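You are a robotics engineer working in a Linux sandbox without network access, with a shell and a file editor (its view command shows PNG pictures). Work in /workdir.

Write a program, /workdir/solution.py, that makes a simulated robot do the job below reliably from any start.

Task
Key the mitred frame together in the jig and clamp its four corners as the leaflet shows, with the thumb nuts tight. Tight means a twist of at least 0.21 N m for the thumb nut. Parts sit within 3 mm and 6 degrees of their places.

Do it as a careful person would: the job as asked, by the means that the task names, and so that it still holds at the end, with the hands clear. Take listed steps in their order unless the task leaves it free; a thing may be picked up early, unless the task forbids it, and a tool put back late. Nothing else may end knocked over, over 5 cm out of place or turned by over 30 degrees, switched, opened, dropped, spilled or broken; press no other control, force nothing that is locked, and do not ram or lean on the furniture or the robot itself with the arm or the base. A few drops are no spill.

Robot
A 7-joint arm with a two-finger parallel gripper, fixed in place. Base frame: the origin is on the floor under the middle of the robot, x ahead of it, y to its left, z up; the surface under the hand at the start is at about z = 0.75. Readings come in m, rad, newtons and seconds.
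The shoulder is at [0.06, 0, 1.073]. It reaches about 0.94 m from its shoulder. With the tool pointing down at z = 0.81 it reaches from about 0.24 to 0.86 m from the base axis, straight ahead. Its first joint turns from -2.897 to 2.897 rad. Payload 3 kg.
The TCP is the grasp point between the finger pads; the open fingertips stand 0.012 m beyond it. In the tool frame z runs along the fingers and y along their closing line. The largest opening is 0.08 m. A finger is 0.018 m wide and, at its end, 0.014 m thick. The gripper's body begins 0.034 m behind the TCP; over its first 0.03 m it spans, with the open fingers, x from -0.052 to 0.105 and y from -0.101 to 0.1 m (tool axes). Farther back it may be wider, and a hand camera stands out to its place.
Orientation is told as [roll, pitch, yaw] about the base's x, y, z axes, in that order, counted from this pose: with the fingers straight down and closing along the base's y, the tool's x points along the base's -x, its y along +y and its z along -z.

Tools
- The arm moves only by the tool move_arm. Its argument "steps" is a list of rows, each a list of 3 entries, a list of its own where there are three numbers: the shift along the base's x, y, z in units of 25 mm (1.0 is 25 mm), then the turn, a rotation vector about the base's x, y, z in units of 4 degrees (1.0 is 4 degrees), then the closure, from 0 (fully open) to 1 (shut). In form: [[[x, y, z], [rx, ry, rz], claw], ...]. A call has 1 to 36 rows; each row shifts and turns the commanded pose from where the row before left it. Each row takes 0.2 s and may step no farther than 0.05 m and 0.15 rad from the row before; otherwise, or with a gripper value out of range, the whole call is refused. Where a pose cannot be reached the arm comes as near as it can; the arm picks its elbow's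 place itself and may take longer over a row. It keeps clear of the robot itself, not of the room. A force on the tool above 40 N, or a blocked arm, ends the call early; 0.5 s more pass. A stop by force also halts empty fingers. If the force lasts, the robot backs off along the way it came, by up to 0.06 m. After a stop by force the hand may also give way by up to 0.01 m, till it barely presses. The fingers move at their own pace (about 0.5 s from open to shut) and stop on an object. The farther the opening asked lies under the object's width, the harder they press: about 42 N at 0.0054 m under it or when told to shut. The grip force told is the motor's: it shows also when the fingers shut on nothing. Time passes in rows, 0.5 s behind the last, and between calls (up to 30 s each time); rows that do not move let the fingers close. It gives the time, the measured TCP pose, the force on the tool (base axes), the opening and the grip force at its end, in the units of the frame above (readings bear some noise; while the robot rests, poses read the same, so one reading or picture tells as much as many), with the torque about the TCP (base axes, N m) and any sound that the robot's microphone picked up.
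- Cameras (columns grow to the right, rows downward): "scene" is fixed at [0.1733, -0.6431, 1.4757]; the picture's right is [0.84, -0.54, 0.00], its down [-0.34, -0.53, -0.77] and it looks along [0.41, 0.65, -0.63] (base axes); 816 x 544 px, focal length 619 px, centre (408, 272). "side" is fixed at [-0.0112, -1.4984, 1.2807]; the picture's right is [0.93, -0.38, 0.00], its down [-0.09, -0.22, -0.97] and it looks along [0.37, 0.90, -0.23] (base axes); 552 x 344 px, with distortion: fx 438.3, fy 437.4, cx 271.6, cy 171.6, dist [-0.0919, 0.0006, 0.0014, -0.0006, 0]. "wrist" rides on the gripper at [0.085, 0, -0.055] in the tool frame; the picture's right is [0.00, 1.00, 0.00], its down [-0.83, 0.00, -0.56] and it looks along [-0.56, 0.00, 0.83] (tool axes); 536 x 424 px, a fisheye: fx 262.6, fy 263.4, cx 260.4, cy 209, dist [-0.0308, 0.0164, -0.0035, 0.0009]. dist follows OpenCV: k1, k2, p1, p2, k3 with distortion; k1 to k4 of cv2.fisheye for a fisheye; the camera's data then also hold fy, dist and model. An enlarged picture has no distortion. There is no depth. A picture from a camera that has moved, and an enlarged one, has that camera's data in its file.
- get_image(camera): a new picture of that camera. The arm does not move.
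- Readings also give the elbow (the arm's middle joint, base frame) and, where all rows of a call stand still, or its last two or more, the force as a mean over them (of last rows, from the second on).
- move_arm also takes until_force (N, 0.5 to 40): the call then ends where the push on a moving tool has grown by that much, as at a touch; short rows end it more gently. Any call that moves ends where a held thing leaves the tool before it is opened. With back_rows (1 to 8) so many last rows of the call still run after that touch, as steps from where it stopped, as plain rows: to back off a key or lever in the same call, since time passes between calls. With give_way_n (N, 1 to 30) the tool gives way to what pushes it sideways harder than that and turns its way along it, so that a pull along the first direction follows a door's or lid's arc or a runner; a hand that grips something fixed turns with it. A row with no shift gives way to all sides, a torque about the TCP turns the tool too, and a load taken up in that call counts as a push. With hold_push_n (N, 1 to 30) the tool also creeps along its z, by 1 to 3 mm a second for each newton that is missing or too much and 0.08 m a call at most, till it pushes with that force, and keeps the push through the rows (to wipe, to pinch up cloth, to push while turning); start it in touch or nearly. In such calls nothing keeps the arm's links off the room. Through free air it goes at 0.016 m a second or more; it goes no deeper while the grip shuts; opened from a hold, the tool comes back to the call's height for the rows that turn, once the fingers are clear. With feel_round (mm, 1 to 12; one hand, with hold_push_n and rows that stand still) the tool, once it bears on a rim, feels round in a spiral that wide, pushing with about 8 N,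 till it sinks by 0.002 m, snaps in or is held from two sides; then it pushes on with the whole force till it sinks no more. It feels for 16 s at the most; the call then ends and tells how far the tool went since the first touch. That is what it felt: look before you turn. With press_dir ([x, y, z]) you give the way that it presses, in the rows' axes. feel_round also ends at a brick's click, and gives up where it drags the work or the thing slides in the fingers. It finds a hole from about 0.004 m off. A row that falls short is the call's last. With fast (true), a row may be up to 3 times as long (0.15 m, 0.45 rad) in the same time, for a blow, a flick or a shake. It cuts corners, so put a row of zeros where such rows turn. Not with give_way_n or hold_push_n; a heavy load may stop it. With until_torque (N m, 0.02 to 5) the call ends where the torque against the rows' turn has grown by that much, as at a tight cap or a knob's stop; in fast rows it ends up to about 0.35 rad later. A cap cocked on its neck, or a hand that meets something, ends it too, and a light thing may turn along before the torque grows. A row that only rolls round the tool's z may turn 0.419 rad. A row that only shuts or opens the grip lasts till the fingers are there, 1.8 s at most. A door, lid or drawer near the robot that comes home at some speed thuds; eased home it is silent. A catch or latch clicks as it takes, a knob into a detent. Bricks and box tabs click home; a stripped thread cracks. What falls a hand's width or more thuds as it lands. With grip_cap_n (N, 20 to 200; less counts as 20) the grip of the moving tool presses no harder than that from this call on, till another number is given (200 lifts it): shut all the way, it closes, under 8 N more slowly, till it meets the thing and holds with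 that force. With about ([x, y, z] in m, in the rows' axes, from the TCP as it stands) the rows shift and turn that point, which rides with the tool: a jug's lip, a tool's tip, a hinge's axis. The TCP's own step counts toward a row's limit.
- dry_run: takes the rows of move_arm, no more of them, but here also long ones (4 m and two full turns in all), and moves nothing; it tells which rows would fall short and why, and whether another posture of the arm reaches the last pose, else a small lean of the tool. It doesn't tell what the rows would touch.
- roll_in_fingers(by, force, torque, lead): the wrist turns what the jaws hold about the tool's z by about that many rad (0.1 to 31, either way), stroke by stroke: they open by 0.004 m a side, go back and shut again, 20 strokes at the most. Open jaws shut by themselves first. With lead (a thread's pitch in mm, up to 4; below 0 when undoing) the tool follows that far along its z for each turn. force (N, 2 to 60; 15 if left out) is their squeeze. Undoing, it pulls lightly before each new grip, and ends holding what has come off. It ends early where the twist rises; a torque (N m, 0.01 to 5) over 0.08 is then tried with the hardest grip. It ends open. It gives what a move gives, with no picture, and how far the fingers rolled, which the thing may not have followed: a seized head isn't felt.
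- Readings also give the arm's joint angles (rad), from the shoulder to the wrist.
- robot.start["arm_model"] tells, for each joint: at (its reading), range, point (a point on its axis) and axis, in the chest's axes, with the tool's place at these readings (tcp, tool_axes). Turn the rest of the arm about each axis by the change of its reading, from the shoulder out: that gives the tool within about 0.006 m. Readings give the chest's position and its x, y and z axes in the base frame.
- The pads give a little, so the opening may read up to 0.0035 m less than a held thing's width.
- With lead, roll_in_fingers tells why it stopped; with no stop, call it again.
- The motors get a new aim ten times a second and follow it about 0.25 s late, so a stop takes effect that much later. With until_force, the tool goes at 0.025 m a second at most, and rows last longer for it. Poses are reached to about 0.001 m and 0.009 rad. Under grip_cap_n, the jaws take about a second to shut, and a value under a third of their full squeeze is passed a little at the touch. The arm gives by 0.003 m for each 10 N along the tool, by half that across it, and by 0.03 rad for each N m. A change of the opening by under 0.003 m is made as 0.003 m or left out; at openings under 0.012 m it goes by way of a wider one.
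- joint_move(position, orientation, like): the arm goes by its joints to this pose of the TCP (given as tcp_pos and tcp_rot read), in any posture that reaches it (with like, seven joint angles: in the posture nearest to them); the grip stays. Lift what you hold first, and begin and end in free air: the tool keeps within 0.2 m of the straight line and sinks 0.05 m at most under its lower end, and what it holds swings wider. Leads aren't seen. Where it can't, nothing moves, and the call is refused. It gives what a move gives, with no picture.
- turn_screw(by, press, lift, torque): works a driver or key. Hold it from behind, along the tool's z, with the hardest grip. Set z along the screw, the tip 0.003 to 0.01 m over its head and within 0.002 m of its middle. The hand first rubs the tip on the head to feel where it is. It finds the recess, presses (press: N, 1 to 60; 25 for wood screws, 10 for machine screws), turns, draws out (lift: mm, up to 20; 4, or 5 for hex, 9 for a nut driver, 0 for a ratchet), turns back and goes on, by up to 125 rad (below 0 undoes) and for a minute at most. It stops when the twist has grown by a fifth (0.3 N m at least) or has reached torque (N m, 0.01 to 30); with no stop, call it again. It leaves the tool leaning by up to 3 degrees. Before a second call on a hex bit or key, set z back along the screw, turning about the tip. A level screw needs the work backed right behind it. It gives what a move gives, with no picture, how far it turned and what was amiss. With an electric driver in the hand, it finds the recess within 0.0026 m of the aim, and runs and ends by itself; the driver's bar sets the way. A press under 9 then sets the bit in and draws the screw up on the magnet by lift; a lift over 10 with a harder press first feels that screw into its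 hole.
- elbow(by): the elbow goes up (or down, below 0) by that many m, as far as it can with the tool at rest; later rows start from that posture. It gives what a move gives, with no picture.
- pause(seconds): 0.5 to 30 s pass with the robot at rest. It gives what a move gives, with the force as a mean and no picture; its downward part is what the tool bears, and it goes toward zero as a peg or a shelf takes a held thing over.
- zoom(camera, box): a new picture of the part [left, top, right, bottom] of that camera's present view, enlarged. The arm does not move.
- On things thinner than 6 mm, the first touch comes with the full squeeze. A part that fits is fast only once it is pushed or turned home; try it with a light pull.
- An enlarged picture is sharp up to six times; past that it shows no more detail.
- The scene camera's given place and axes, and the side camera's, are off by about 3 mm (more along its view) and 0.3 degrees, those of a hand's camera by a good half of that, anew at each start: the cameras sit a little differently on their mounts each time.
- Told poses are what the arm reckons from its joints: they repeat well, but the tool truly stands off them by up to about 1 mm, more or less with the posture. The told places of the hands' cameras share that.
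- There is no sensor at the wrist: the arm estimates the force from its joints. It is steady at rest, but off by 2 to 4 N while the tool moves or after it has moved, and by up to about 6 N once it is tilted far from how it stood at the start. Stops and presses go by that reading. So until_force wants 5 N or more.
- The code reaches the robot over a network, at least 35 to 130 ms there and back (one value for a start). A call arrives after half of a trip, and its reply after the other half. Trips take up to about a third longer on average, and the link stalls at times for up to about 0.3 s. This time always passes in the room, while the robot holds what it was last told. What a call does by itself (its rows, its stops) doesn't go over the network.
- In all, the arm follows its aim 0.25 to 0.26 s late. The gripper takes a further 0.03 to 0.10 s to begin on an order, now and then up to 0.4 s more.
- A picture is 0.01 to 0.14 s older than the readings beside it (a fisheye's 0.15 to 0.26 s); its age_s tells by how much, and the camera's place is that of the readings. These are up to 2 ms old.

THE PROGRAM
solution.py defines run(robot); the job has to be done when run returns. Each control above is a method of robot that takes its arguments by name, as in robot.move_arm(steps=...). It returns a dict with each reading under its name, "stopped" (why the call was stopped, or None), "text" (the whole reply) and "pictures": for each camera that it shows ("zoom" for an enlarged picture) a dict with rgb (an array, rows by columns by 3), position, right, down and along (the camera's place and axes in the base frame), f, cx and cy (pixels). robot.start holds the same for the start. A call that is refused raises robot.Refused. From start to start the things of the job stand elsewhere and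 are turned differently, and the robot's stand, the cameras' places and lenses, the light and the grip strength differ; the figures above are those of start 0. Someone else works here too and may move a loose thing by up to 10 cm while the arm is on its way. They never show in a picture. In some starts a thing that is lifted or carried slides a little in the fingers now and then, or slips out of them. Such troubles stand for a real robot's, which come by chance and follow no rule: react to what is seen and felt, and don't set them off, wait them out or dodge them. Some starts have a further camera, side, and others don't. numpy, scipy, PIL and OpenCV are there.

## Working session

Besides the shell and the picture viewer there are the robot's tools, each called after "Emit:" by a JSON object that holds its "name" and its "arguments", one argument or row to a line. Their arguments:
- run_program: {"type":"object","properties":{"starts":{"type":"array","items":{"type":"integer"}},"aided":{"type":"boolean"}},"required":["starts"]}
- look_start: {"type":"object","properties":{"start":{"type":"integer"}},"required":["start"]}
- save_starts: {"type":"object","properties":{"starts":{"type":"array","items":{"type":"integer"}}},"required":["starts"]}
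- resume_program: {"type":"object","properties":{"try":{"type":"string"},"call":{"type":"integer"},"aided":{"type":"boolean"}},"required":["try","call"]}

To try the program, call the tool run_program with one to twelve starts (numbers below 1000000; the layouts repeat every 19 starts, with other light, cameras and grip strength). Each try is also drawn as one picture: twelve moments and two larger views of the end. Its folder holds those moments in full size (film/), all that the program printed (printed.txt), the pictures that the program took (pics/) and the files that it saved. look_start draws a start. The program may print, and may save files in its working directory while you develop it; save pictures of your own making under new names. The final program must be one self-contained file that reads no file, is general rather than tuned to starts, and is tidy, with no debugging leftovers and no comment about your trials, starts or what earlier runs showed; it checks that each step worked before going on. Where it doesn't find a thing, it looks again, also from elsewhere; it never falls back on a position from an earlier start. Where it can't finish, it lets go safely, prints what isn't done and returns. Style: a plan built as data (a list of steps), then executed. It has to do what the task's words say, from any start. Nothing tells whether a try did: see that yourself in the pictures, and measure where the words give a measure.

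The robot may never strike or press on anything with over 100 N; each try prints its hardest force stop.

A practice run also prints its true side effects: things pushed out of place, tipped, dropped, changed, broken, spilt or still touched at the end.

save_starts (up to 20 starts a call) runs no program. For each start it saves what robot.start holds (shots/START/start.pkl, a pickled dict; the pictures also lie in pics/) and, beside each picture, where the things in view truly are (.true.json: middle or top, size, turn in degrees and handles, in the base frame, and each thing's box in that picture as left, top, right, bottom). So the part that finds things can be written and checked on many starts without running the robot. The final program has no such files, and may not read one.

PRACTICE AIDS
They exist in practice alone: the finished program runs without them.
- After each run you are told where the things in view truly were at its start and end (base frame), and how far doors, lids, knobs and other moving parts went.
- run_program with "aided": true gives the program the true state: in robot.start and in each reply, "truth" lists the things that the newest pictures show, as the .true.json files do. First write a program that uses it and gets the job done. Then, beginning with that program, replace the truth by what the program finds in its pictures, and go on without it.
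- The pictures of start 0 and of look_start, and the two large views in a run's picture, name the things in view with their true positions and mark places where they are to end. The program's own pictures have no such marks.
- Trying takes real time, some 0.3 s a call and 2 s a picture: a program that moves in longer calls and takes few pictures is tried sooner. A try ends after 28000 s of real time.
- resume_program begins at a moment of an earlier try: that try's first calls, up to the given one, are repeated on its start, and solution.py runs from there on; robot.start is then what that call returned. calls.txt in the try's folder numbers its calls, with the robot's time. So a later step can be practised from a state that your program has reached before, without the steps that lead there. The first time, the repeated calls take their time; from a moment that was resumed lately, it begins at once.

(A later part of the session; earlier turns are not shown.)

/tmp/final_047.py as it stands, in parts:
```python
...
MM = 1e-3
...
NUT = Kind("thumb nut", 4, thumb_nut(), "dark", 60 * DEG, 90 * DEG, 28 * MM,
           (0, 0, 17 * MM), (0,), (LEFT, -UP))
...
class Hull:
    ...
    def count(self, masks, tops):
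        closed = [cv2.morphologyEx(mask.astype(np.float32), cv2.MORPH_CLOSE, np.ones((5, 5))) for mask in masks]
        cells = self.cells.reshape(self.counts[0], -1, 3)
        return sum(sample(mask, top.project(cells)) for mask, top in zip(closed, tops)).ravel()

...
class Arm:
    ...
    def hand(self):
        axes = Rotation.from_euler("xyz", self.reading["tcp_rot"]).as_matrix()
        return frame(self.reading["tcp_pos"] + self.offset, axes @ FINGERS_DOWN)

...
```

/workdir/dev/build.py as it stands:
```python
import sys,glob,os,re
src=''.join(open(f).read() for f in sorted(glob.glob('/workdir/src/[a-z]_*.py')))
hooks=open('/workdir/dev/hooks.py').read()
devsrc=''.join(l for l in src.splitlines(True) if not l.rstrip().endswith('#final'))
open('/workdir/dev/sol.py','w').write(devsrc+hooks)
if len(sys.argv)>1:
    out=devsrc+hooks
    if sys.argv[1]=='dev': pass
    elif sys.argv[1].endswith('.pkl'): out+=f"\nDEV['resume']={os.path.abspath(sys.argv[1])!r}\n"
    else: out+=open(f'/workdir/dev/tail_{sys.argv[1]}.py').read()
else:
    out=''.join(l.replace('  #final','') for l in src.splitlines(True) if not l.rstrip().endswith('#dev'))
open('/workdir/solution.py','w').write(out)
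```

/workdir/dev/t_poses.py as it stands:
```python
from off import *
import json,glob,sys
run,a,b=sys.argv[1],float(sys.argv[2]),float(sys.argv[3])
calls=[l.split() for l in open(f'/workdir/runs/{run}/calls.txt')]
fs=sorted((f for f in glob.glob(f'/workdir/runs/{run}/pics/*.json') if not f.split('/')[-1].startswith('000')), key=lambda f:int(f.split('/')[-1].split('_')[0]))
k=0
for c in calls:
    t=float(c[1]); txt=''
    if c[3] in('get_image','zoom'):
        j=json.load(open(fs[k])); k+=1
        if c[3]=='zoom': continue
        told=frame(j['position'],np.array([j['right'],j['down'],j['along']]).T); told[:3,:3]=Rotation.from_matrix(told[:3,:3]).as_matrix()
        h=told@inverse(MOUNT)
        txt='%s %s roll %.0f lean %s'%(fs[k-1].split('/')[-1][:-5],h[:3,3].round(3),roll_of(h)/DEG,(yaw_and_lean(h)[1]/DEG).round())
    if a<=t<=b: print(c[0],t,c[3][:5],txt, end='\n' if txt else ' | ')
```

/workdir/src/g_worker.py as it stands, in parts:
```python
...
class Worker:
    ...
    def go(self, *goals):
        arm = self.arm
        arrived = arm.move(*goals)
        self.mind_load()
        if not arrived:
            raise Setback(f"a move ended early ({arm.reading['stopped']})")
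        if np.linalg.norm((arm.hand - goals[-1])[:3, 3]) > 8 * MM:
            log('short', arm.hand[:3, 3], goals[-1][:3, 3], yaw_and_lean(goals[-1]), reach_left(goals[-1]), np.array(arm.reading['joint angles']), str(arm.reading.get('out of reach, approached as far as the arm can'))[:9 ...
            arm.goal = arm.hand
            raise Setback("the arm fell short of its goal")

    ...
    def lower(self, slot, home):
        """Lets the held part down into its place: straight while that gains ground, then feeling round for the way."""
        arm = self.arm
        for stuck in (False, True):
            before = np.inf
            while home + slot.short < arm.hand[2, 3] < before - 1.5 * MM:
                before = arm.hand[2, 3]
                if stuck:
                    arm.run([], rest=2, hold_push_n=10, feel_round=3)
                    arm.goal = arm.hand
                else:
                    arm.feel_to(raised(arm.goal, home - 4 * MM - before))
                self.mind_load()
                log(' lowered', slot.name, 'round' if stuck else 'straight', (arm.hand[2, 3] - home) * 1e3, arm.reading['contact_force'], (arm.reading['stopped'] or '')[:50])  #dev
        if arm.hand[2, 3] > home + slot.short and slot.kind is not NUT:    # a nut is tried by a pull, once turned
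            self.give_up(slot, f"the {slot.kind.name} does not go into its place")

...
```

Emit:
{"name": "run_program", "arguments": {
  "starts": [248,252,253,254,255,256]
}}

```text
start 248: the program ran to its end; ended at 1249 s after 764 calls; force stops 1, the hardest at 40 N; side effects: none; picture: runs/061_start248/film.png
truly, at the start (base frame, m): long mitred moulding middle [0.712, 0.22, 0.759], turned -2.0 degrees; short mitred moulding middle [0.656, 0.408, 0.759], turned 1.0 degrees; long mitred moulding middle [0.702, 0.279, 0.759], turned 1.0 degrees; short mitred moulding middle [0.684, 0.524, 0.759], turned -2.0 degrees; butterfly key middle [0.62, -0.351, 0.764], turned 71.0 degrees; corner hold-down middle [0.781, -0.235, 0.765], turned -118.0 degrees; butterfly key middle [0.807, -0.364, 0.764], turned 13.0 degrees; corner hold-down middle [0.551, -0.381, 0.765], turned 15.0 degrees; butterfly key middle [0.473, -0.133, 0.764], turned -162.0 degrees; corner hold-down middle [0.676, -0.457, 0.765], turned -131.0 degrees; butterfly key middle [0.657, -0.22, 0.764], turned 177.0 degrees; corner hold-down middle [0.357, -0.109, 0.765], turned -168.0 degrees; thumb nut middle [0.591, -0.247, 0.759], turned -154.0 degrees; thumb nut middle [0.494, -0.226, 0.759], turned -16.0 degrees; thumb nut middle [0.671, -0.267, 0.759], turned -132.0 degrees; thumb nut middle [0.747, -0.384, 0.759], turned -173.0 degrees
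truly, at the end (base frame, m): long mitred moulding middle [0.737, 0.0, 0.777], turned 90.0 degrees; short mitred moulding middle [0.665, 0.102, 0.777], turned -180.0 degrees; long mitred moulding middle [0.593, 0.0, 0.777], turned -90.0 degrees; short mitred moulding middle [0.665, -0.102, 0.777], turned 0.0 degrees; butterfly key middle [0.738, -0.102, 0.782], turned 45.0 degrees; corner hold-down middle [0.765, 0.129, 0.783], turned -135.0 degrees; butterfly key middle [0.592, -0.102, 0.782], turned 135.0 degrees; corner hold-down middle [0.566, 0.129, 0.783], turned -45.0 degrees; butterfly key middle [0.594, 0.102, 0.782], turned 45.0 degrees; corner hold-down middle [0.764, -0.129, 0.783], turned 135.0 degrees; butterfly key middle [0.738, 0.102, 0.782], turned -45.0 degrees; corner hold-down middle [0.566, -0.13, 0.783], turned 45.0 degrees; thumb nut middle [0.771, -0.136, 0.807], turned -109.0 degrees; thumb nut middle [0.559, 0.136, 0.807], turned 95.0 degrees; thumb nut middle [0.771, 0.136, 0.807], turned 27.0 degrees; thumb nut middle [0.559, -0.136, 0.807], turned -59.0 degrees
Done.

start 252: the program ran to its end; ended at 1384 s after 863 calls; force stops 0; side effects: none; picture: runs/061_start252/film.png
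truly, at the start (base frame, m): long mitred moulding middle [0.582, 0.221, 0.759], turned -2.0 degrees; short mitred moulding middle [0.698, 0.398, 0.759], turned -6.0 degrees; long mitred moulding middle [0.636, 0.285, 0.759], turned 2.0 degrees; short mitred moulding middle [0.699, 0.535, 0.759], turned 148.0 degrees; butterfly key middle [0.74, -0.223, 0.764], turned -146.0 degrees; corner hold-down middle [0.454, -0.339, 0.765], turned -164.0 degrees; butterfly key middle [0.697, -0.407, 0.764], turned 122.0 degrees; corner hold-down middle [0.48, -0.241, 0.765], turned -2.0 degrees; butterfly key middle [0.587, -0.233, 0.764], turned 132.0 degrees; corner hold-down middle [0.679, -0.353, 0.765], turned -1.0 degrees; butterfly key middle [0.524, -0.293, 0.764], turned 9.0 degrees; corner hold-down middle [0.865, -0.285, 0.765], turned -68.0 degrees; thumb nut middle [0.637, -0.241, 0.759], turned -63.0 degrees; thumb nut middle [0.465, -0.021, 0.759], turned 132.0 degrees; thumb nut middle [0.751, -0.398, 0.759], turned -137.0 degrees; thumb nut middle [0.629, -0.408, 0.759], turned 175.0 degrees
truly, at the end (base frame, m): long mitred moulding middle [0.593, 0.0, 0.777], turned -90.0 degrees; short mitred moulding middle [0.665, 0.102, 0.777], turned -180.0 degrees; long mitred moulding middle [0.737, 0.0, 0.777], turned 90.0 degrees; short mitred moulding middle [0.665, -0.102, 0.777], turned 0.0 degrees; butterfly key middle [0.737, 0.102, 0.782], turned -45.0 degrees; corner hold-down middle [0.765, 0.129, 0.783], turned -135.0 degrees; butterfly key middle [0.593, -0.102, 0.782], turned 135.0 degrees; corner hold-down middle [0.764, -0.129, 0.783], turned 135.0 degrees; butterfly key middle [0.737, -0.101, 0.782], turned -135.0 degrees; corner hold-down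 middle [0.566, 0.128, 0.783], turned -45.0 degrees; butterfly key middle [0.592, 0.101, 0.782], turned -135.0 degrees; corner hold-down middle [0.566, -0.13, 0.783], turned 45.0 degrees; thumb nut middle [0.771, 0.136, 0.807], turned 93.0 degrees; thumb nut middle [0.559, 0.136, 0.807], turned -74.0 degrees; thumb nut middle [0.559, -0.136, 0.807], turned -45.0 degrees; thumb nut middle [0.771, -0.136, 0.807], turned -49.0 degrees
Done.

start 253: the program ran to its end; ended at 1197 s after 761 calls; force stops 0; side effects: none; picture: runs/061_start253/film.png
truly, at the start (base frame, m): long mitred moulding middle [0.719, 0.279, 0.759], turned -179.0 degrees; short mitred moulding middle [0.627, 0.572, 0.759], turned -3.0 degrees; long mitred moulding middle [0.578, 0.368, 0.759], turned -14.0 degrees; short mitred moulding middle [0.755, 0.494, 0.759], turned -2.0 degrees; butterfly key middle [0.662, -0.298, 0.764], turned 176.0 degrees; corner hold-down middle [0.592, -0.302, 0.765], turned -32.0 degrees; butterfly key middle [0.774, -0.162, 0.764], turned 18.0 degrees; corner hold-down middle [0.654, -0.407, 0.765], turned -121.0 degrees; butterfly key middle [0.665, -0.173, 0.764], turned -106.0 degrees; corner hold-down middle [0.73, -0.328, 0.765], turned -94.0 degrees; butterfly key middle [0.706, -0.175, 0.764], turned -17.0 degrees; corner hold-down middle [0.553, -0.201, 0.765], turned -163.0 degrees; thumb nut middle [0.403, -0.215, 0.759], turned -141.0 degrees; thumb nut middle [0.765, -0.43, 0.759], turned 50.0 degrees; thumb nut middle [0.43, -0.05, 0.759], turned -74.0 degrees; thumb nut middle [0.496, -0.294, 0.759], turned -153.0 degrees
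truly, at the end (base frame, m): long mitred moulding middle [0.737, 0.05, 0.777], turned 90.0 degrees; short mitred moulding middle [0.665, 0.152, 0.777], turned -180.0 degrees; long mitred moulding middle [0.593, 0.049, 0.777], turned -90.0 degrees; short mitred moulding middle [0.665, -0.052, 0.777], turned 0.0 degrees; butterfly key middle [0.593, -0.052, 0.782], turned -45.0 degrees; corner hold-down middle [0.566, 0.18, 0.783], turned -45.0 degrees; butterfly key middle [0.738, 0.152, 0.782], turned 135.0 degrees; corner hold-down middle [0.764, -0.079, 0.783], turned 135.0 degrees; butterfly key middle [0.737, -0.052, 0.782], turned -134.0 degrees; corner hold-down middle [0.764, 0.178, 0.783], turned -135.0 degrees; butterfly key middle [0.594, 0.151, 0.782], turned -135.0 degrees; corner hold-down middle [0.566, -0.08, 0.783], turned 45.0 degrees; thumb nut middle [0.559, 0.186, 0.807], turned 51.0 degrees; thumb nut middle [0.559, -0.086, 0.807], turned 138.0 degrees; thumb nut middle [0.771, 0.186, 0.807], turned 105.0 degrees; thumb nut middle [0.771, -0.086, 0.807], turned -47.0 degrees
Done.

start 254: the program ran to its end; ended at 1576 s after 947 calls; force stops 0; side effects: none; picture: runs/061_start254/film.png
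truly, at the start (base frame, m): long mitred moulding middle [0.727, 0.28, 0.759], turned 177.0 degrees; short mitred moulding middle [0.723, 0.418, 0.759], turned -2.0 degrees; long mitred moulding middle [0.741, 0.352, 0.759], turned -3.0 degrees; short mitred moulding middle [0.715, 0.565, 0.759], turned -98.0 degrees; butterfly key middle [0.617, -0.383, 0.764], turned 121.0 degrees; corner hold-down middle [0.382, -0.213, 0.765], turned -152.0 degrees; butterfly key middle [0.689, -0.288, 0.764], turned 170.0 degrees; corner hold-down middle [0.456, -0.317, 0.765], turned 147.0 degrees; butterfly key middle [0.715, -0.241, 0.764], turned 83.0 degrees; corner hold-down middle [0.631, -0.215, 0.765], turned -154.0 degrees; butterfly key middle [0.757, -0.349, 0.764], turned -164.0 degrees; corner hold-down middle [0.788, -0.243, 0.765], turned -15.0 degrees; thumb nut middle [0.497, -0.112, 0.759], turned 67.0 degrees; thumb nut middle [0.875, -0.174, 0.759], turned -25.0 degrees; thumb nut middle [0.84, -0.363, 0.759], turned -18.0 degrees; thumb nut middle [0.529, -0.178, 0.759], turned 100.0 degrees
truly, at the end (base frame, m): long mitred moulding middle [0.643, 0.05, 0.777], turned -90.0 degrees; short mitred moulding middle [0.715, 0.152, 0.777], turned 180.0 degrees; long mitred moulding middle [0.787, 0.05, 0.777], turned 90.0 degrees; short mitred moulding middle [0.714, -0.052, 0.777], turned 0.0 degrees; butterfly key middle [0.642, -0.052, 0.782], turned 135.0 degrees; corner hold-down middle [0.616, -0.08, 0.783], turned 45.0 degrees; butterfly key middle [0.788, 0.152, 0.782], turned -45.0 degrees; corner hold-down middle [0.616, 0.179, 0.783], turned -45.0 degrees; butterfly key middle [0.787, -0.052, 0.782], turned 43.0 degrees; corner hold-down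 middle [0.815, 0.178, 0.783], turned -135.0 degrees; butterfly key middle [0.643, 0.152, 0.782], turned 45.0 degrees; corner hold-down middle [0.815, -0.079, 0.783], turned 135.0 degrees; thumb nut middle [0.821, 0.186, 0.807], turned -147.0 degrees; thumb nut middle [0.609, 0.186, 0.807], turned 42.0 degrees; thumb nut middle [0.609, -0.086, 0.807], turned 79.0 degrees; thumb nut middle [0.821, -0.086, 0.807], turned -167.0 degrees
fit the near left butterfly key: the butterfly key slipped out of the fingers
fit the near left butterfly key: the butterfly key slipped out of the fingers
Done.

start 255: the program ran to its end; ended at 1321 s after 832 calls; force stops 0; side effects: none; picture: runs/061_start255/film.png
truly, at the start (base frame, m): long mitred moulding middle [0.645, 0.273, 0.759], turned -177.0 degrees; short mitred moulding middle [0.756, 0.405, 0.759], turned 0.0 degrees; long mitred moulding middle [0.707, 0.344, 0.759], turned -1.0 degrees; short mitred moulding middle [0.489, 0.452, 0.759], turned -147.0 degrees; butterfly key middle [0.712, -0.396, 0.764], turned 0.0 degrees; corner hold-down middle [0.508, -0.22, 0.765], turned 95.0 degrees; butterfly key middle [0.879, -0.293, 0.764], turned -71.0 degrees; corner hold-down middle [0.432, -0.074, 0.765], turned 140.0 degrees; butterfly key middle [0.91, -0.248, 0.764], turned -74.0 degrees; corner hold-down middle [0.403, -0.207, 0.765], turned 75.0 degrees; butterfly key middle [0.573, -0.194, 0.764], turned 170.0 degrees; corner hold-down middle [0.665, -0.305, 0.765], turned -20.0 degrees; thumb nut middle [0.579, -0.429, 0.759], turned 154.0 degrees; thumb nut middle [0.757, -0.265, 0.759], turned 154.0 degrees; thumb nut middle [0.709, -0.2, 0.759], turned 137.0 degrees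; thumb nut middle [0.762, -0.367, 0.759], turned -119.0 degrees
truly, at the end (base frame, m): 
fit the near long moulding: the long moulding is not where it was
fit the near right butterfly key: the butterfly key slipped out of the fingers
screw on the near left thumb nut: the thumb nut slipped out of the fingers
Done.

start 256: the program ran to its end; ended at 1424 s after 871 calls; force stops 0; side effects: none; picture: runs/061_start256/film.png
truly, at the start (base frame, m): long mitred moulding middle [0.58, 0.224, 0.759], turned -162.0 degrees; short mitred moulding middle [0.63, 0.541, 0.759], turned 149.0 degrees; long mitred moulding middle [0.512, 0.351, 0.759], turned -174.0 degrees; short mitred moulding middle [0.78, 0.354, 0.759], turned 154.0 degrees; butterfly key middle [0.829, -0.181, 0.764], turned 162.0 degrees; corner hold-down middle [0.606, -0.489, 0.765], turned -159.0 degrees; butterfly key middle [0.438, -0.209, 0.764], turned 73.0 degrees; corner hold-down middle [0.777, -0.469, 0.765], turned -4.0 degrees; butterfly key middle [0.805, -0.261, 0.764], turned 173.0 degrees; corner hold-down middle [0.415, -0.308, 0.765], turned 84.0 degrees; butterfly key middle [0.828, -0.222, 0.764], turned -1.0 degrees; corner hold-down middle [0.825, -0.382, 0.765], turned 127.0 degrees; thumb nut middle [0.544, -0.249, 0.759], turned -104.0 degrees; thumb nut middle [0.375, -0.101, 0.759], turned -140.0 degrees; thumb nut middle [0.602, -0.235, 0.759], turned 146.0 degrees; thumb nut middle [0.689, -0.359, 0.759], turned -3.0 degrees
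truly, at the end (base frame, m): long mitred moulding middle [0.593, 0.0, 0.777], turned -90.0 degrees; short mitred moulding middle [0.666, 0.102, 0.777], turned -180.0 degrees; long mitred moulding middle [0.737, 0.0, 0.777], turned 90.0 degrees; short mitred moulding middle [0.665, -0.102, 0.777], turned 0.0 degrees; butterfly key middle [0.593, 0.102, 0.782], turned 45.0 degrees; corner hold-down middle [0.765, 0.129, 0.783], turned -135.0 degrees; butterfly key middle [0.738, 0.102, 0.782], turned 135.0 degrees; corner hold-down middle [0.566, -0.129, 0.783], turned 45.0 degrees; butterfly key middle [0.737, -0.102, 0.782], turned -135.0 degrees; corner hold-down middle [0.765, -0.129, 0.783], turned 135.0 degrees; butterfly key middle [0.593, -0.102, 0.782], turned 136.0 degrees; corner hold-down middle [0.566, 0.129, 0.783], turned -45.0 degrees; thumb nut middle [0.559, -0.136, 0.807], turned -46.0 degrees; thumb nut middle [0.771, -0.136, 0.807], turned 18.0 degrees; thumb nut middle [0.559, 0.136, 0.807], turned -15.0 degrees; thumb nut middle [0.771, 0.136, 0.807], turned 161.0 degrees
fit the right short moulding: the short moulding slipped out of the fingers
fit the far right butterfly key: the butterfly key is not where it was
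fit the near left butterfly key: the butterfly key slipped out of the fingers
Done.
```

```bash
cd /workdir && grep -a -B3 -A3 "STOPPED.*limit" runs/061_start248/log.txt | cut -c1-210; echo "== lowerings not done at first touch"; for s in 248 252 253 254 255 256; do grep -a " lowered" runs/061_start$s/log.txt | awk -v s=$s '{k=""; for(i=3;i<=NF;i++){ if($i=="straight"||$i=="round"){m=$i; d=$(i+1); break} k=k" "$i}; if(k!=p){ if(n>1) print s, t, p, l; l=""; n=0; t=$1}; l=l" "substr(m,1,1) sprintf("%.1f",d); n++; p=k} END{if(n>1) print s,t,p,l}'; done; grep -a " check " runs/061_start255/log.txt | tail -17 | cut -c1-120; cat runs/061_start255/printed.txt | head -5
```

```text
 910.7  held 0.98 thumb nut [-0.07 0.40 0.09|0.5 -0.8 -5.6] w 27.200
 910.7  sight jig 0.83 [-0.03 0.03 -0.00|0.0 0.0 -0.0]
 910.7   miss 0.574 [0.26,0.45,-0.1,0.,0.,3.52]
 912.7 STOPPED stopped in row 4: the force on the tool passed its limit at 40 N (the readings are from after the stop); the commanded pose is now the measured one [0.5582,0.137,0.8242] [-0.5, -0.5, 2.5]
 912.7  lowered near left thumb nut straight 9.210 [-0.5, -0.5, 2.5] stopped in row 4: the force on the tool passed its
 913.9  lowered near left thumb nut straight 7.710 [-0.3, -0.9, 2.6] stopped in row 3: the force on the tool changed by
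 920.9  pulled 0.100 [-0.2, -1.0, 3.3] True
== lowerings not done at first touch
248 105.1  near long moulding  s2.3 s0.1
248 912.7  near left thumb nut  s9.2 s7.7
252 122.8  near long moulding  s3.8 s3.3 r-0.6
252 234.8  right short moulding  s4.5 s2.8 s2.8 r-0.8
252 329.9  near left butterfly key  s19.0 s18.9 r1.0
252 360.6  near right butterfly key  s16.6 s-0.2
252 958.4  near left thumb nut  s10.5 s10.5 r8.0
253 476.0  near right hold-down  s20.0 s20.0 r0.2
254 559.1  near left butterfly key  s17.4 s-0.3
254 590.5  near right butterfly key  s17.2 s16.8 r0.0
255 465.1  near right butterfly key  s15.2 s-0.7
255 493.3  far left hold-down  s20.0 s20.0 r0.1
255 613.4  far left thumb nut  s10.9 s10.9 r8.2
256 206.8  right short moulding  s10.4 s10.4 r-0.5
256 1258.0  near right thumb nut  s11.0 s11.0 r8.6
  82.2  check far long moulding jig 0.96 part 0.85 [0.20 -0.05 0.00|0.0 -0.0 -3.0]
 135.7  check near long moulding jig 0.91 part 0.86 [-0.54 0.49 0.00|-0.0 0.0 -1.2]
 159.4  check left short moulding jig 0.93 part 0.84 [-0.18 0.46 -0.00|0.0 0.0 0.5]
 192.2  check right short moulding jig 0.86 part 0.77 [0.54 0.36 0.00|-0.0 -0.0 1.1]
 220.1  check far left butterfly key jig 0.78 part 0.87 [-0.05 -0.15 0.00|-0.0 0.0 9.7]
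 244.2  check far right butterfly key jig 0.76 part 0.79 [0.20 -0.26 0.00|-0.0 -0.0 8.6]
 326.0  check near left butterfly key jig 0.69 part 0.85 [-0.09 -0.83 -0.00|-0.0 0.0 -2.6]
 470.5  check near right butterfly key jig 0.81 part 0.88 [0.32 -0.32 -0.00|-0.0 -0.0 0.9]
 500.4  check far left hold-down jig 0.73 part 0.89 [-0.76 0.60 0.00|-0.0 -0.0 -1.9]
 530.3  check far right hold-down jig 0.84 part 0.94 [-0.96 1.02 -0.00|0.0 -0.0 -2.1]
 560.7  check near left hold-down jig 0.72 part 0.93 [0.48 0.12 -0.00|-0.0 0.0 -3.5]
 588.3  check near right hold-down jig 0.78 part 0.95 [0.31 0.09 0.00|0.0 -0.0 -5.3]
 753.4  check far left thumb nut jig 0.71 part 0.94 [-0.27 -0.80 0.00|0.3 0.3 523.9]
 916.3  check far right thumb nut jig 0.69 part 0.94 [-1.13 -0.01 0.00|0.1 0.3 485.8]
1139.8  check near left thumb nut jig 0.63 part 0.93 [0.45 -0.23 -0.00|0.2 0.2 458.7]
1313.0  check near right thumb nut jig 0.80 part 0.95 [0.25 0.74 -0.00|0.2 0.4 465.8]
fit the near long moulding: the long moulding is not where it was
fit the near right butterfly key: the butterfly key slipped out of the fingers
screw on the near left thumb nut: the thumb nut slipped out of the fingers
Done.
```

View /workdir/runs/061_start255/film.png

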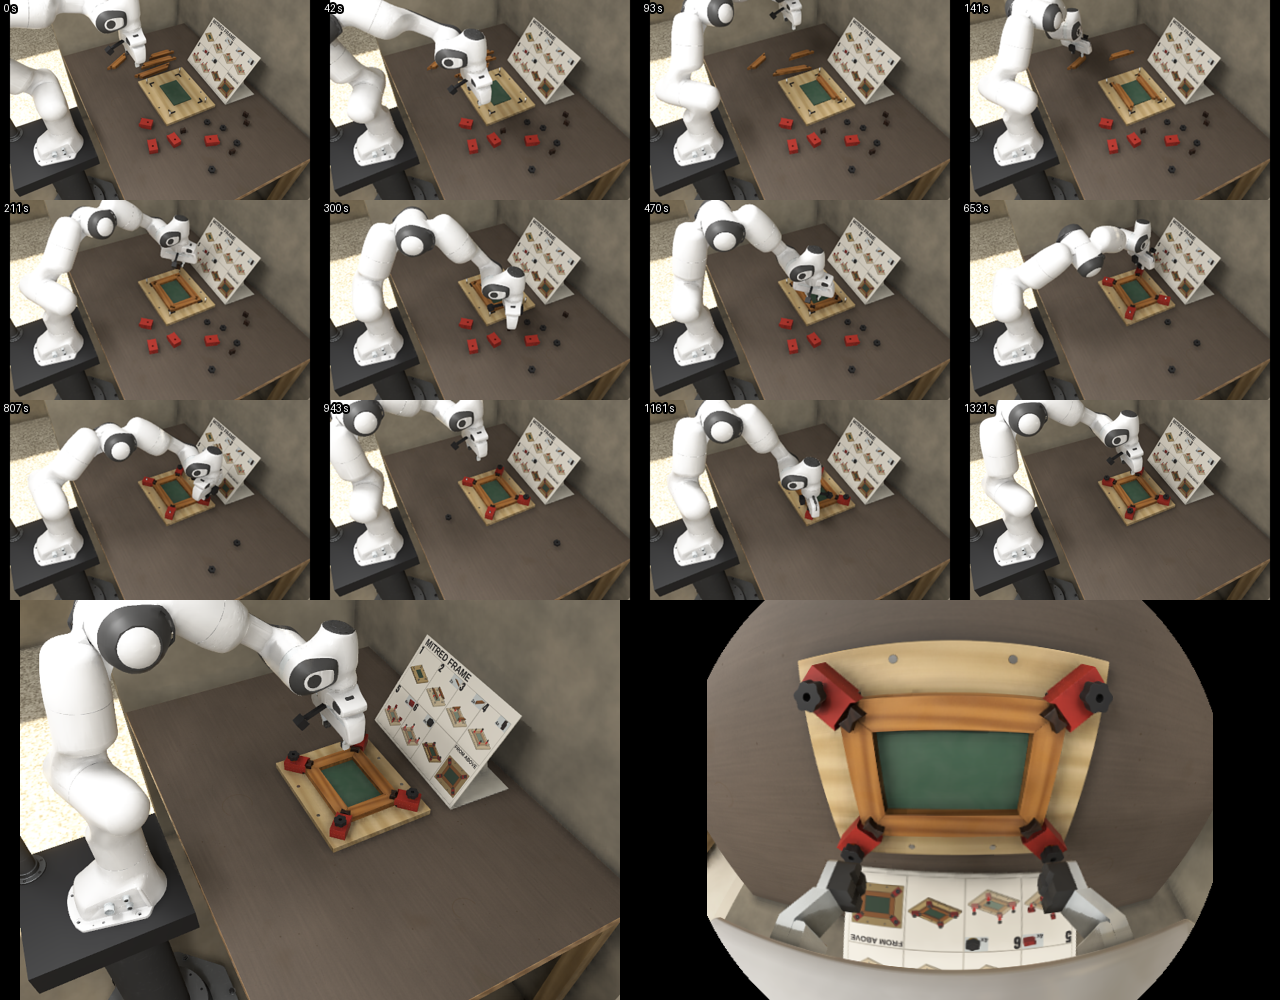

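```bash
cd /workdir && tail -1 runs/061_start255/calls.txt; cat > solution.py <<'EOF'
def run(robot):
    r = robot.get_image(camera='wrist')
    t = r['truth']
    t = t['things'] if isinstance(t, dict) else t
    print(len(t))
    for x in t:
        print(x.get('name'), x.get('centre'), [(k, v) for k, v in x.items() if k not in ('name', 'centre', 'box', 'size', 'boxes', 'handles')])
EOF
```

```text
832 1320.9 s get_image
```

Emit:
{"name": "resume_program", "arguments": {
  "try": "061_start255",
  "call": 832,
  "aided": true
}}

```text
start 255: the program ran to its end; ended at 1321 s after 1 calls; force stops 0; side effects: none; picture: runs/062_start255/film.png
truly, at the start (base frame, m): long mitred moulding middle [0.645, 0.273, 0.759], turned -177.0 degrees; short mitred moulding middle [0.756, 0.405, 0.759], turned 0.0 degrees; long mitred moulding middle [0.707, 0.344, 0.759], turned -1.0 degrees; short mitred moulding middle [0.489, 0.452, 0.759], turned -147.0 degrees; butterfly key middle [0.712, -0.396, 0.764], turned 0.0 degrees; corner hold-down middle [0.508, -0.22, 0.765], turned 95.0 degrees; butterfly key middle [0.879, -0.293, 0.764], turned -71.0 degrees; corner hold-down middle [0.432, -0.074, 0.765], turned 140.0 degrees; butterfly key middle [0.91, -0.248, 0.764], turned -74.0 degrees; corner hold-down middle [0.403, -0.207, 0.765], turned 75.0 degrees; butterfly key middle [0.573, -0.194, 0.764], turned 170.0 degrees; corner hold-down middle [0.665, -0.305, 0.765], turned -20.0 degrees; thumb nut middle [0.579, -0.429, 0.759], turned 154.0 degrees; thumb nut middle [0.757, -0.265, 0.759], turned 154.0 degrees; thumb nut middle [0.709, -0.2, 0.759], turned 137.0 degrees; thumb nut middle [0.762, -0.367, 0.759], turned -119.0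 degrees
truly, at the end (base frame, m): 
0
```

```bash
cd /workdir && for r in 057_start247 061_start255 061_start254 061_start256; do echo "== $r"; grep -a -A60 "SETBACK.*key slipped" runs/$r/log.txt | grep -a "SETBACK\|make out\|picked\|put down\| check " | head -9 | cut -c1-135; done
```

```text
== 057_start247
 186.8 SETBACK fit the far right butterfly key the butterfly key slipped out of the fingers 
 233.9 make out butterfly key 0.752 [0.7138,-0.0808,0.7588] up [0.0184,0.9998,-0.009]
 253.2 picked butterfly key q3 -0.159 [0.6183,-0.29,0.7644] up [0.,0.,1.] lean [0.,0.,0.] askew [0,0,0] reach 0.171 w 23.800 24.000 ope
 265.5  check far right butterfly key jig 0.84 part 0.86 [0.29 -0.61 -0.00|0.0 -0.0 2.6]
 276.1 picked butterfly key q3 -0.079 [0.5674,-0.3584,0.7644] up [0.,0.,1.] lean [0.,0.,0.] askew [0,0,0] reach 0.179 w 23.800 24.000 o
== 061_start255
 342.7 SETBACK fit the near right butterfly key the butterfly key slipped out of the fingers 
 390.3 make out butterfly key 0.853 [0.6746,-0.1889,0.763] up [1.,0.0063,-0.0054]
 411.9 picked butterfly key q3 0.054 [0.6753,-0.1897,0.763] up [1.,0.0063,-0.0054] lean [0.4499,0.1283,0.] askew [0.0671,-0.151,0.1859]
 421.8 put down butterfly key [0.5233,-0.3404,0.753] up [0.2469,-0.0005,0.969] lean [0.2994,0.8197,0.] 2.520
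 446.2 make out butterfly key 0.856 [0.5224,-0.3391,0.7648] up [-0.0014,0.0105,0.9999]
 457.9 picked butterfly key q3 0.059 [0.523,-0.3387,0.7644] up [0.,0.,1.] lean [0.,0.,0.] askew [0,0,0] reach 0.226 w 23.500 24.000 ope
== 061_start254
 300.6 SETBACK fit the near left butterfly key the butterfly key slipped out of the fingers 
 350.2 make out butterfly key 0.924 [0.6806,0.0438,0.782] up [0.0042,1.,0.0056]
 373.7 picked butterfly key q3 -0.422 [0.6811,0.0436,0.782] up [0.0042,1.,0.0056] lean [-0.1156,-0.5107,0.] askew [0.0041,-0.0009,0.] r
 384.4 put down butterfly key [0.4884,0.0819,0.7514] up [-0.0037,0.1697,0.9855] lean [-0.6707,-0.5584,0.] -1.422
 408.6 make out butterfly key 0.944 [0.4881,0.0805,0.7648] up [-0.0007,-0.0011,1.]
 422.5 picked butterfly key q3 -0.260 [0.6155,-0.3828,0.7643] up [0.,0.,1.] lean [0.,0.,0.] askew [0,0,0] reach 0.126 w 23.500 24.000 o
 426.6 SETBACK fit the near left butterfly key the butterfly key slipped out of the fingers 
 475.2 make out butterfly key 0.932 [0.6395,0.0983,0.8007] up [0.0041,0.0013,1.]
 506.4 picked butterfly key q3 -0.464 [0.6391,0.0978,0.8007] up [0.0041,0.0013,1.] lean [0.,0.,0.] askew [0.0032,-0.0025,0.] reach 0.21
== 061_start256
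 362.4 SETBACK fit the near left butterfly key the butterfly key slipped out of the fingers 
 382.8 make out butterfly key 0.900 [0.5826,-0.3222,0.7656] up [-0.0209,-0.0043,0.9998]
 400.1 picked butterfly key q3 -0.424 [0.5829,-0.3227,0.7643] up [0.,0.,1.] lean [0.,0.,0.] askew [0,0,0] reach 0.186 w 23.800 24.000 o
 418.6  check near left butterfly key jig 0.71 part 0.81 [0.41 -0.13 0.00|-0.0 -0.0 9.4]
 436.7 picked butterfly key q3 -0.110 [0.8281,-0.2204,0.7643] up [0.,0.,1.] lean [-0.0028,-0.1745,0.] askew [0.,0.,0.] reach 0.032 w 13
 443.8 put down butterfly key [0.58,-0.3289,0.75] up [0.,0.,1.] lean [-0.0672,-0.165,0.] -0.057
 461.1 make out butterfly key 0.912 [0.5802,-0.33,0.7651] up [-0.0071,0.0037,1.]
 478.6 picked butterfly key q3 -0.531 [0.5805,-0.3302,0.7643] up [0.,0.,1.] lean [0.,0.,0.] askew [0,0,0] reach 0.184 w 23.800 24.000 o
```

```bash
cd /workdir && for t in 391 447 471; do awk -v t=$t '$2<t{l=$0} END{print l}' runs/061_start255/calls.txt; done; python3 - <<'EOF'
import json,glob
f=sorted(glob.glob('/workdir/shots/100/pics/*scene*.true.json')+glob.glob('/workdir/shots/100/*scene*.true.json'))[0]
t=json.load(open(f)); t=t['things'] if isinstance(t,dict) else t
print([x for x in t if 'key' in str(x)][0]); print([x for x in t if 'long' in str(x)][0]); print({x.get('name') for x in t})
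EOF
cat > solution.py <<'EOF'
def run(robot):
    for cam in ('scene',):
        t = robot.get_image(camera=cam)['truth']
        t = t['things'] if isinstance(t, dict) else t
        print(cam, len(t), [x for x in t if 'key' in str(x.get('name'))])
EOF
```

```text
276 390.4 s zoom
301 446.3 s zoom
321 470.5 s zoom
{'name': 'butterfly key', 'centre': [0.74, -0.223, 0.764], 'size': [0.024, 0.016, 0.029], 'yaw': -146.0, 'tilt': 0, 'foot_top_z': [0.75, 0.779], 'box': [482, 358, 498, 378]}
{'name': 'long mitred moulding', 'centre': [0.582, 0.221, 0.759], 'size': [0.24, 0.036, 0.018], 'yaw': -2.0, 'tilt': 0, 'foot_top_z': [0.75, 0.768], 'box': [308, 222, 407, 251]}
{'corner hold-down', 'thumb nut', 'butterfly key', 'long mitred moulding', 'short mitred moulding'}
```

Emit:
{"name": "resume_program", "arguments": {
  "try": "061_start255",
  "call": 276,
  "aided": true
}}

```text
start 255: the program ran to its end; ended at 390 s after 1 calls; force stops 0; side effects: none; picture: runs/063_start255/film.png
truly, at the start (base frame, m): long mitred moulding middle [0.645, 0.273, 0.759], turned -177.0 degrees; short mitred moulding middle [0.756, 0.405, 0.759], turned 0.0 degrees; long mitred moulding middle [0.707, 0.344, 0.759], turned -1.0 degrees; short mitred moulding middle [0.489, 0.452, 0.759], turned -147.0 degrees; butterfly key middle [0.712, -0.396, 0.764], turned 0.0 degrees; corner hold-down middle [0.508, -0.22, 0.765], turned 95.0 degrees; butterfly key middle [0.879, -0.293, 0.764], turned -71.0 degrees; corner hold-down middle [0.432, -0.074, 0.765], turned 140.0 degrees; butterfly key middle [0.91, -0.248, 0.764], turned -74.0 degrees; corner hold-down middle [0.403, -0.207, 0.765], turned 75.0 degrees; butterfly key middle [0.573, -0.194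, 0.764], turned 170.0 degrees; corner hold-down middle [0.665, -0.305, 0.765], turned -20.0 degrees; thumb nut middle [0.579, -0.429, 0.759], turned 154.0 degrees; thumb nut middle [0.757, -0.265, 0.759], turned 154.0 degrees; thumb nut middle [0.709, -0.2, 0.759], turned 137.0 degrees; thumb nut middle [0.762, -0.367, 0.759], turned -119.0 degrees
truly, at the end (base frame, m): long mitred moulding middle [0.737, 0.05, 0.777], turned 90.0 degrees; short mitred moulding middle [0.665, -0.052, 0.777], turned 0.0 degrees; long mitred moulding middle [0.593, 0.05, 0.777], turned -90.0 degrees; short mitred moulding middle [0.664, 0.152, 0.777], turned 180.0 degrees; butterfly key middle [0.737, -0.052, 0.782], turned 45.0 degrees; corner hold-down middle [0.508, -0.22, 0.765], turned 95.0 degrees; butterfly key middle [0.592, 0.153, 0.782], turned -135.0 degrees; corner hold-down middle [0.432, -0.074, 0.765], turned 140.0 degrees; butterfly key middle [0.674, -0.19, 0.762], turned -156.0 degrees; corner hold-down middle [0.403, -0.207, 0.765], turned 75.0 degrees; butterfly key middle [0.736, 0.151, 0.782], turned -44.0 degrees; corner hold-down middle [0.665, -0.305, 0.765], turned -20.0 degrees; thumb nut middle [0.579, -0.429, 0.759], turned 154.0 degrees; thumb nut middle [0.757, -0.265, 0.759], turned 154.0 degrees; thumb nut middle [0.711, -0.201, 0.759], turned 143.0 degrees; thumb nut middle [0.762, -0.367, 0.759], turned -119.0 degrees
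scene 16 [{'name': 'butterfly key', 'centre': [0.737, -0.052, 0.782], 'size': [0.024, 0.016, 0.029], 'yaw': 45.0, 'tilt': 0, 'foot_top_z': [0.768, 0.797]}, {'name': 'butterfly key', 'centre': [0.592, 0.153, 0.782], 'size': [0.024, 0.016, 0.029], 'yaw': -135.0, 'tilt': 0, 'foot_top_z': [0.768, 0.797]}, {'name': 'butterfly key', 'centre': [0.674, -0.19, 0.762], 'size': [0.024, 0.016, 0.029], 'yaw': -156.0, 'tilt': 90, 'foot_top_z': [0.75, 0.774]}, {'name': 'butterfly key', 'centre': [0.736, 0.151, 0.782], 'size': [0.024, 0.016, 0.029], 'yaw': -44.0, 'tilt': 0, 'foot_top_z': [0.768, 0.797]}]
```

Emit:
{"name": "resume_program", "arguments": {
  "try": "061_start255",
  "call": 301,
  "aided": true
}}

```text
start 255: the program ran to its end; ended at 448 s after 1 calls; force stops 0; side effects: none; picture: runs/064_start255/film.png
truly, at the start (base frame, m): long mitred moulding middle [0.645, 0.273, 0.759], turned -177.0 degrees; short mitred moulding middle [0.756, 0.405, 0.759], turned 0.0 degrees; long mitred moulding middle [0.707, 0.344, 0.759], turned -1.0 degrees; short mitred moulding middle [0.489, 0.452, 0.759], turned -147.0 degrees; butterfly key middle [0.712, -0.396, 0.764], turned 0.0 degrees; corner hold-down middle [0.508, -0.22, 0.765], turned 95.0 degrees; butterfly key middle [0.879, -0.293, 0.764], turned -71.0 degrees; corner hold-down middle [0.432, -0.074, 0.765], turned 140.0 degrees; butterfly key middle [0.91, -0.248, 0.764], turned -74.0 degrees; corner hold-down middle [0.403, -0.207, 0.765], turned 75.0 degrees; butterfly key middle [0.573, -0.194, 0.764], turned 170.0 degrees; corner hold-down middle [0.665, -0.305, 0.765], turned -20.0 degrees; thumb nut middle [0.579, -0.429, 0.759], turned 154.0 degrees; thumb nut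 middle [0.757, -0.265, 0.759], turned 154.0 degrees; thumb nut middle [0.709, -0.2, 0.759], turned 137.0 degrees; thumb nut middle [0.762, -0.367, 0.759], turned -119.0 degrees
truly, at the end (base frame, m): long mitred moulding middle [0.737, 0.05, 0.777], turned 90.0 degrees; short mitred moulding middle [0.665, -0.052, 0.777], turned 0.0 degrees; long mitred moulding middle [0.593, 0.05, 0.777], turned -90.0 degrees; short mitred moulding middle [0.664, 0.152, 0.777], turned 180.0 degrees; butterfly key middle [0.737, -0.052, 0.782], turned 45.0 degrees; corner hold-down middle [0.508, -0.22, 0.765], turned 95.0 degrees; butterfly key middle [0.592, 0.153, 0.782], turned -135.0 degrees; corner hold-down middle [0.432, -0.074, 0.765], turned 140.0 degrees; butterfly key middle [0.523, -0.342, 0.764], turned -38.0 degrees; corner hold-down middle [0.403, -0.207, 0.765], turned 75.0 degrees; butterfly key middle [0.736, 0.151, 0.782], turned -44.0 degrees; corner hold-down middle [0.665, -0.305, 0.765], turned -20.0 degrees; thumb nut middle [0.579, -0.429, 0.759], turned 154.0 degrees; thumb nut middle [0.757, -0.265, 0.759], turned 154.0 degrees; thumb nut middle [0.711, -0.201, 0.759], turned 143.0 degrees; thumb nut middle [0.762, -0.367, 0.759], turned -119.0 degrees
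scene 16 [{'name': 'butterfly key', 'centre': [0.737, -0.052, 0.782], 'size': [0.024, 0.016, 0.029], 'yaw': 45.0, 'tilt': 0, 'foot_top_z': [0.768, 0.797]}, {'name': 'butterfly key', 'centre': [0.592, 0.153, 0.782], 'size': [0.024, 0.016, 0.029], 'yaw': -135.0, 'tilt': 0, 'foot_top_z': [0.768, 0.797]}, {'name': 'butterfly key', 'centre': [0.523, -0.342, 0.764], 'size': [0.024, 0.016, 0.029], 'yaw': -38.0, 'tilt': 180, 'foot_top_z': [0.75, 0.779]}, {'name': 'butterfly key', 'centre': [0.736, 0.151, 0.782], 'size': [0.024, 0.016, 0.029], 'yaw': -44.0, 'tilt': 0, 'foot_top_z': [0.768, 0.797]}]
```

```bash
cd /workdir && dev/py dev/t_poses.py 061_start255 262 312 | grep -a get_i | sed 's/.*| //' ; echo; dev/py dev/t_poses.py 061_start255 421 470 | grep -a get_i | sed 's/.*| //'; grep -a "put down\|make out" runs/061_start255/log.txt | cut -c1-120
```

```text
192 278.9 get_i 222_wrist [ 0.61  -0.189  0.866] roll -75 lean [0. 0. 0.]
197 287.9 get_i 228_wrist [ 0.609 -0.189  0.865] roll 45 lean [ 0. -0.  0.]
200 293.0 get_i 231_wrist [ 0.609 -0.189  0.865] roll 165 lean [-0. -0.  0.]
203 300.4 get_i 235_wrist [ 0.61  -0.189  0.836] roll -11 lean [-0. -0.  0.]
207 302.1 get_i 239_wrist [ 0.61  -0.189  0.811] roll -11 lean [ 0. -0.  0.]

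292 429.3 get_i 330_wrist [ 0.521 -0.339  0.867] roll -75 lean [-0.  0.  0.]
297 441.1 get_i 335_wrist [ 0.52  -0.339  0.867] roll 45 lean [-0. -0.  0.]
300 446.2 get_i 339_wrist [ 0.52  -0.339  0.866] roll 165 lean [-0. -0.  0.]
303 450.8 get_i 342_wrist [ 0.522 -0.339  0.837] roll 86 lean [ 0. -0.  0.]
306 452.2 get_i 345_wrist [ 0.523 -0.339  0.812] roll 87 lean [0. 0. 0.]
311 461.5 get_i 350_wrist [ 0.594 -0.051  0.868] roll 51 lean [-0. -0.  0.]
314 463.4 get_i 353_wrist [ 0.593 -0.05   0.822] roll 51 lean [-0. -0.  0.]
 108.3 make out long moulding 0.778 [0.6392,0.2905,0.7599] up [0.0028,-0.0139,0.9999]
 267.6 put down butterfly key [0.61,-0.1892,0.75] up [0.,0.,1.] lean [0.2659,0.4523,0.] 0.192
 292.9 make out butterfly key 0.909 [0.6101,-0.1882,0.7654] up [-0.0057,-0.001,1.]
 390.3 make out butterfly key 0.853 [0.6746,-0.1889,0.763] up [1.,0.0063,-0.0054]
 421.8 put down butterfly key [0.5233,-0.3404,0.753] up [0.2469,-0.0005,0.969] lean [0.2994,0.8197,0.] 2.520
 446.2 make out butterfly key 0.856 [0.5224,-0.3391,0.7648] up [-0.0014,0.0105,0.9999]
 966.8 make out thumb nut 0.906 [0.3724,0.0071,0.7603] up [0.007,0.0054,1.]
1313.0 checkpoint 828 put down what is held real 1218.333
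```

```bash
cd /workdir && python3 - <<'EOF'
import cv2, numpy as np
d='runs/061_start255/pics/'
rows=[]
for names in (['223','229','232','236','240'],['331','336','340','343','346']):
    row=[]
    for n in names:
        import glob
        f=glob.glob(d+n+'_zoom.png')
        if not f: row.append(np.zeros((260,260,3),np.uint8)); continue
        im=cv2.imread(f[0]); h,w=im.shape[:2]
        g=cv2.GaussianBlur(im.astype(np.float32).sum(2),(0,0),h/25); 
        c=int(h*0.3); sub=g[c:-c,c:-c]; y,x=np.unravel_index(sub.argmin(),sub.shape); y+=c; x+=c
        r=int(h*(0.2 if n in('223','229','232','331','336','340') else 0.3))
        cr=im[max(0,y-r):y+r,max(0,x-r):x+r].astype(np.float32)
        lo,hi=np.percentile(cr,1),np.percentile(cr,75)
        cr=(np.clip((cr-lo*0.6)/(hi-lo*0.6),0,1)**0.8*255).astype(np.uint8)
        row.append(cv2.resize(cr,(260,260),interpolation=cv2.INTER_AREA))
    rows.append(np.hstack(row))
cv2.imwrite('viz/t1.png',np.vstack(rows))
EOF
```

```text
(no output)
```

View /workdir/viz/t1.png

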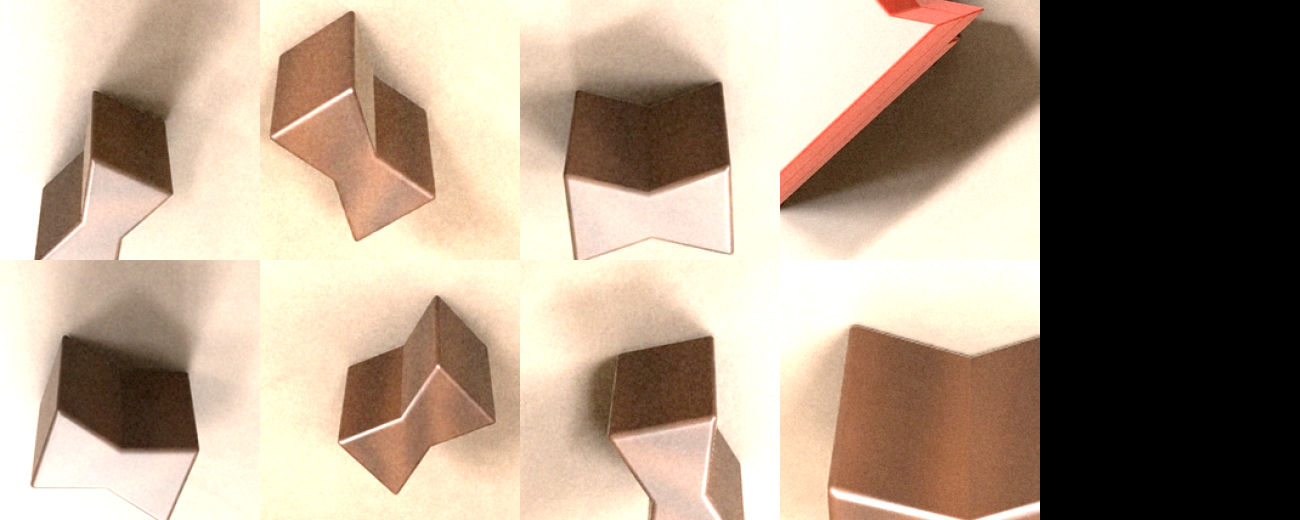

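```bash
cd /workdir && python3 - <<'EOF'
def sub(p, a, b):
    s=open(p).read(); assert s.count(a)==1, (p, a, s.count(a)); open(p,'w').write(s.replace(a,b))
sub('/workdir/src/g_worker.py', '''        arm = self.arm
        for stuck in (False, True):
            before = np.inf
            while home + slot.short < arm.hand[2, 3] < before - 1.5 * MM:''', '''        arm, low_enough = self.arm, home + slot.short
        for stuck in (False, True):
            before = np.inf
            while low_enough < arm.hand[2, 3] < before - 1.5 * MM:''')
sub('/workdir/src/g_worker.py', 'home - 4 * MM - before', 'low_enough - 6 * MM - before')
sub('/workdir/src/g_worker.py', 'if arm.hand[2, 3] > home + slot.short and slot.kind is not NUT:    # a nut is tried by a pull, once turned',
    'if arm.hand[2, 3] > low_enough and slot.kind is not NUT:    # a nut is tried by a pull once it is turned')
EOF
python3 dev/build.py && cp solution.py /tmp/final_065.py && diff /tmp/final_047.py solution.py | grep '^>' ; awk 'length>120' solution.py | wc -l; grep -n "[ .]log(\|DEV\|dev_\|snap(\|dump(\|#dev\|#final\|open(" solution.py
```

```text
>         """A slow move, slowest near the goal, that ends at a touch; tells whether it got there untouched."""
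>         way = between(self.goal, goal, 1.25 * MM, ease=False)
>         return self.run([*reversed(way[-11::-3]), *way[-10:]], until_force=force)
>         """Lets the held part down into its place: straight while that gains ground, then feeling round for the way."""
>         arm, low_enough = self.arm, home + slot.short
>         for stuck in (False, True):
>             before = np.inf
>             while low_enough < arm.hand[2, 3] < before - 1.5 * MM:
>                 before = arm.hand[2, 3]
>                 if stuck:
>                     arm.run([], rest=2, hold_push_n=10, feel_round=3)
>                     arm.goal = arm.hand
>                 else:
>                     arm.feel_to(raised(arm.goal, low_enough - 6 * MM - before))
>                 self.mind_load()
>         if arm.hand[2, 3] > low_enough and slot.kind is not NUT:    # a nut is tried by a pull once it is turned
0
707:        self.logs = np.log(self.smooth + 8)
```

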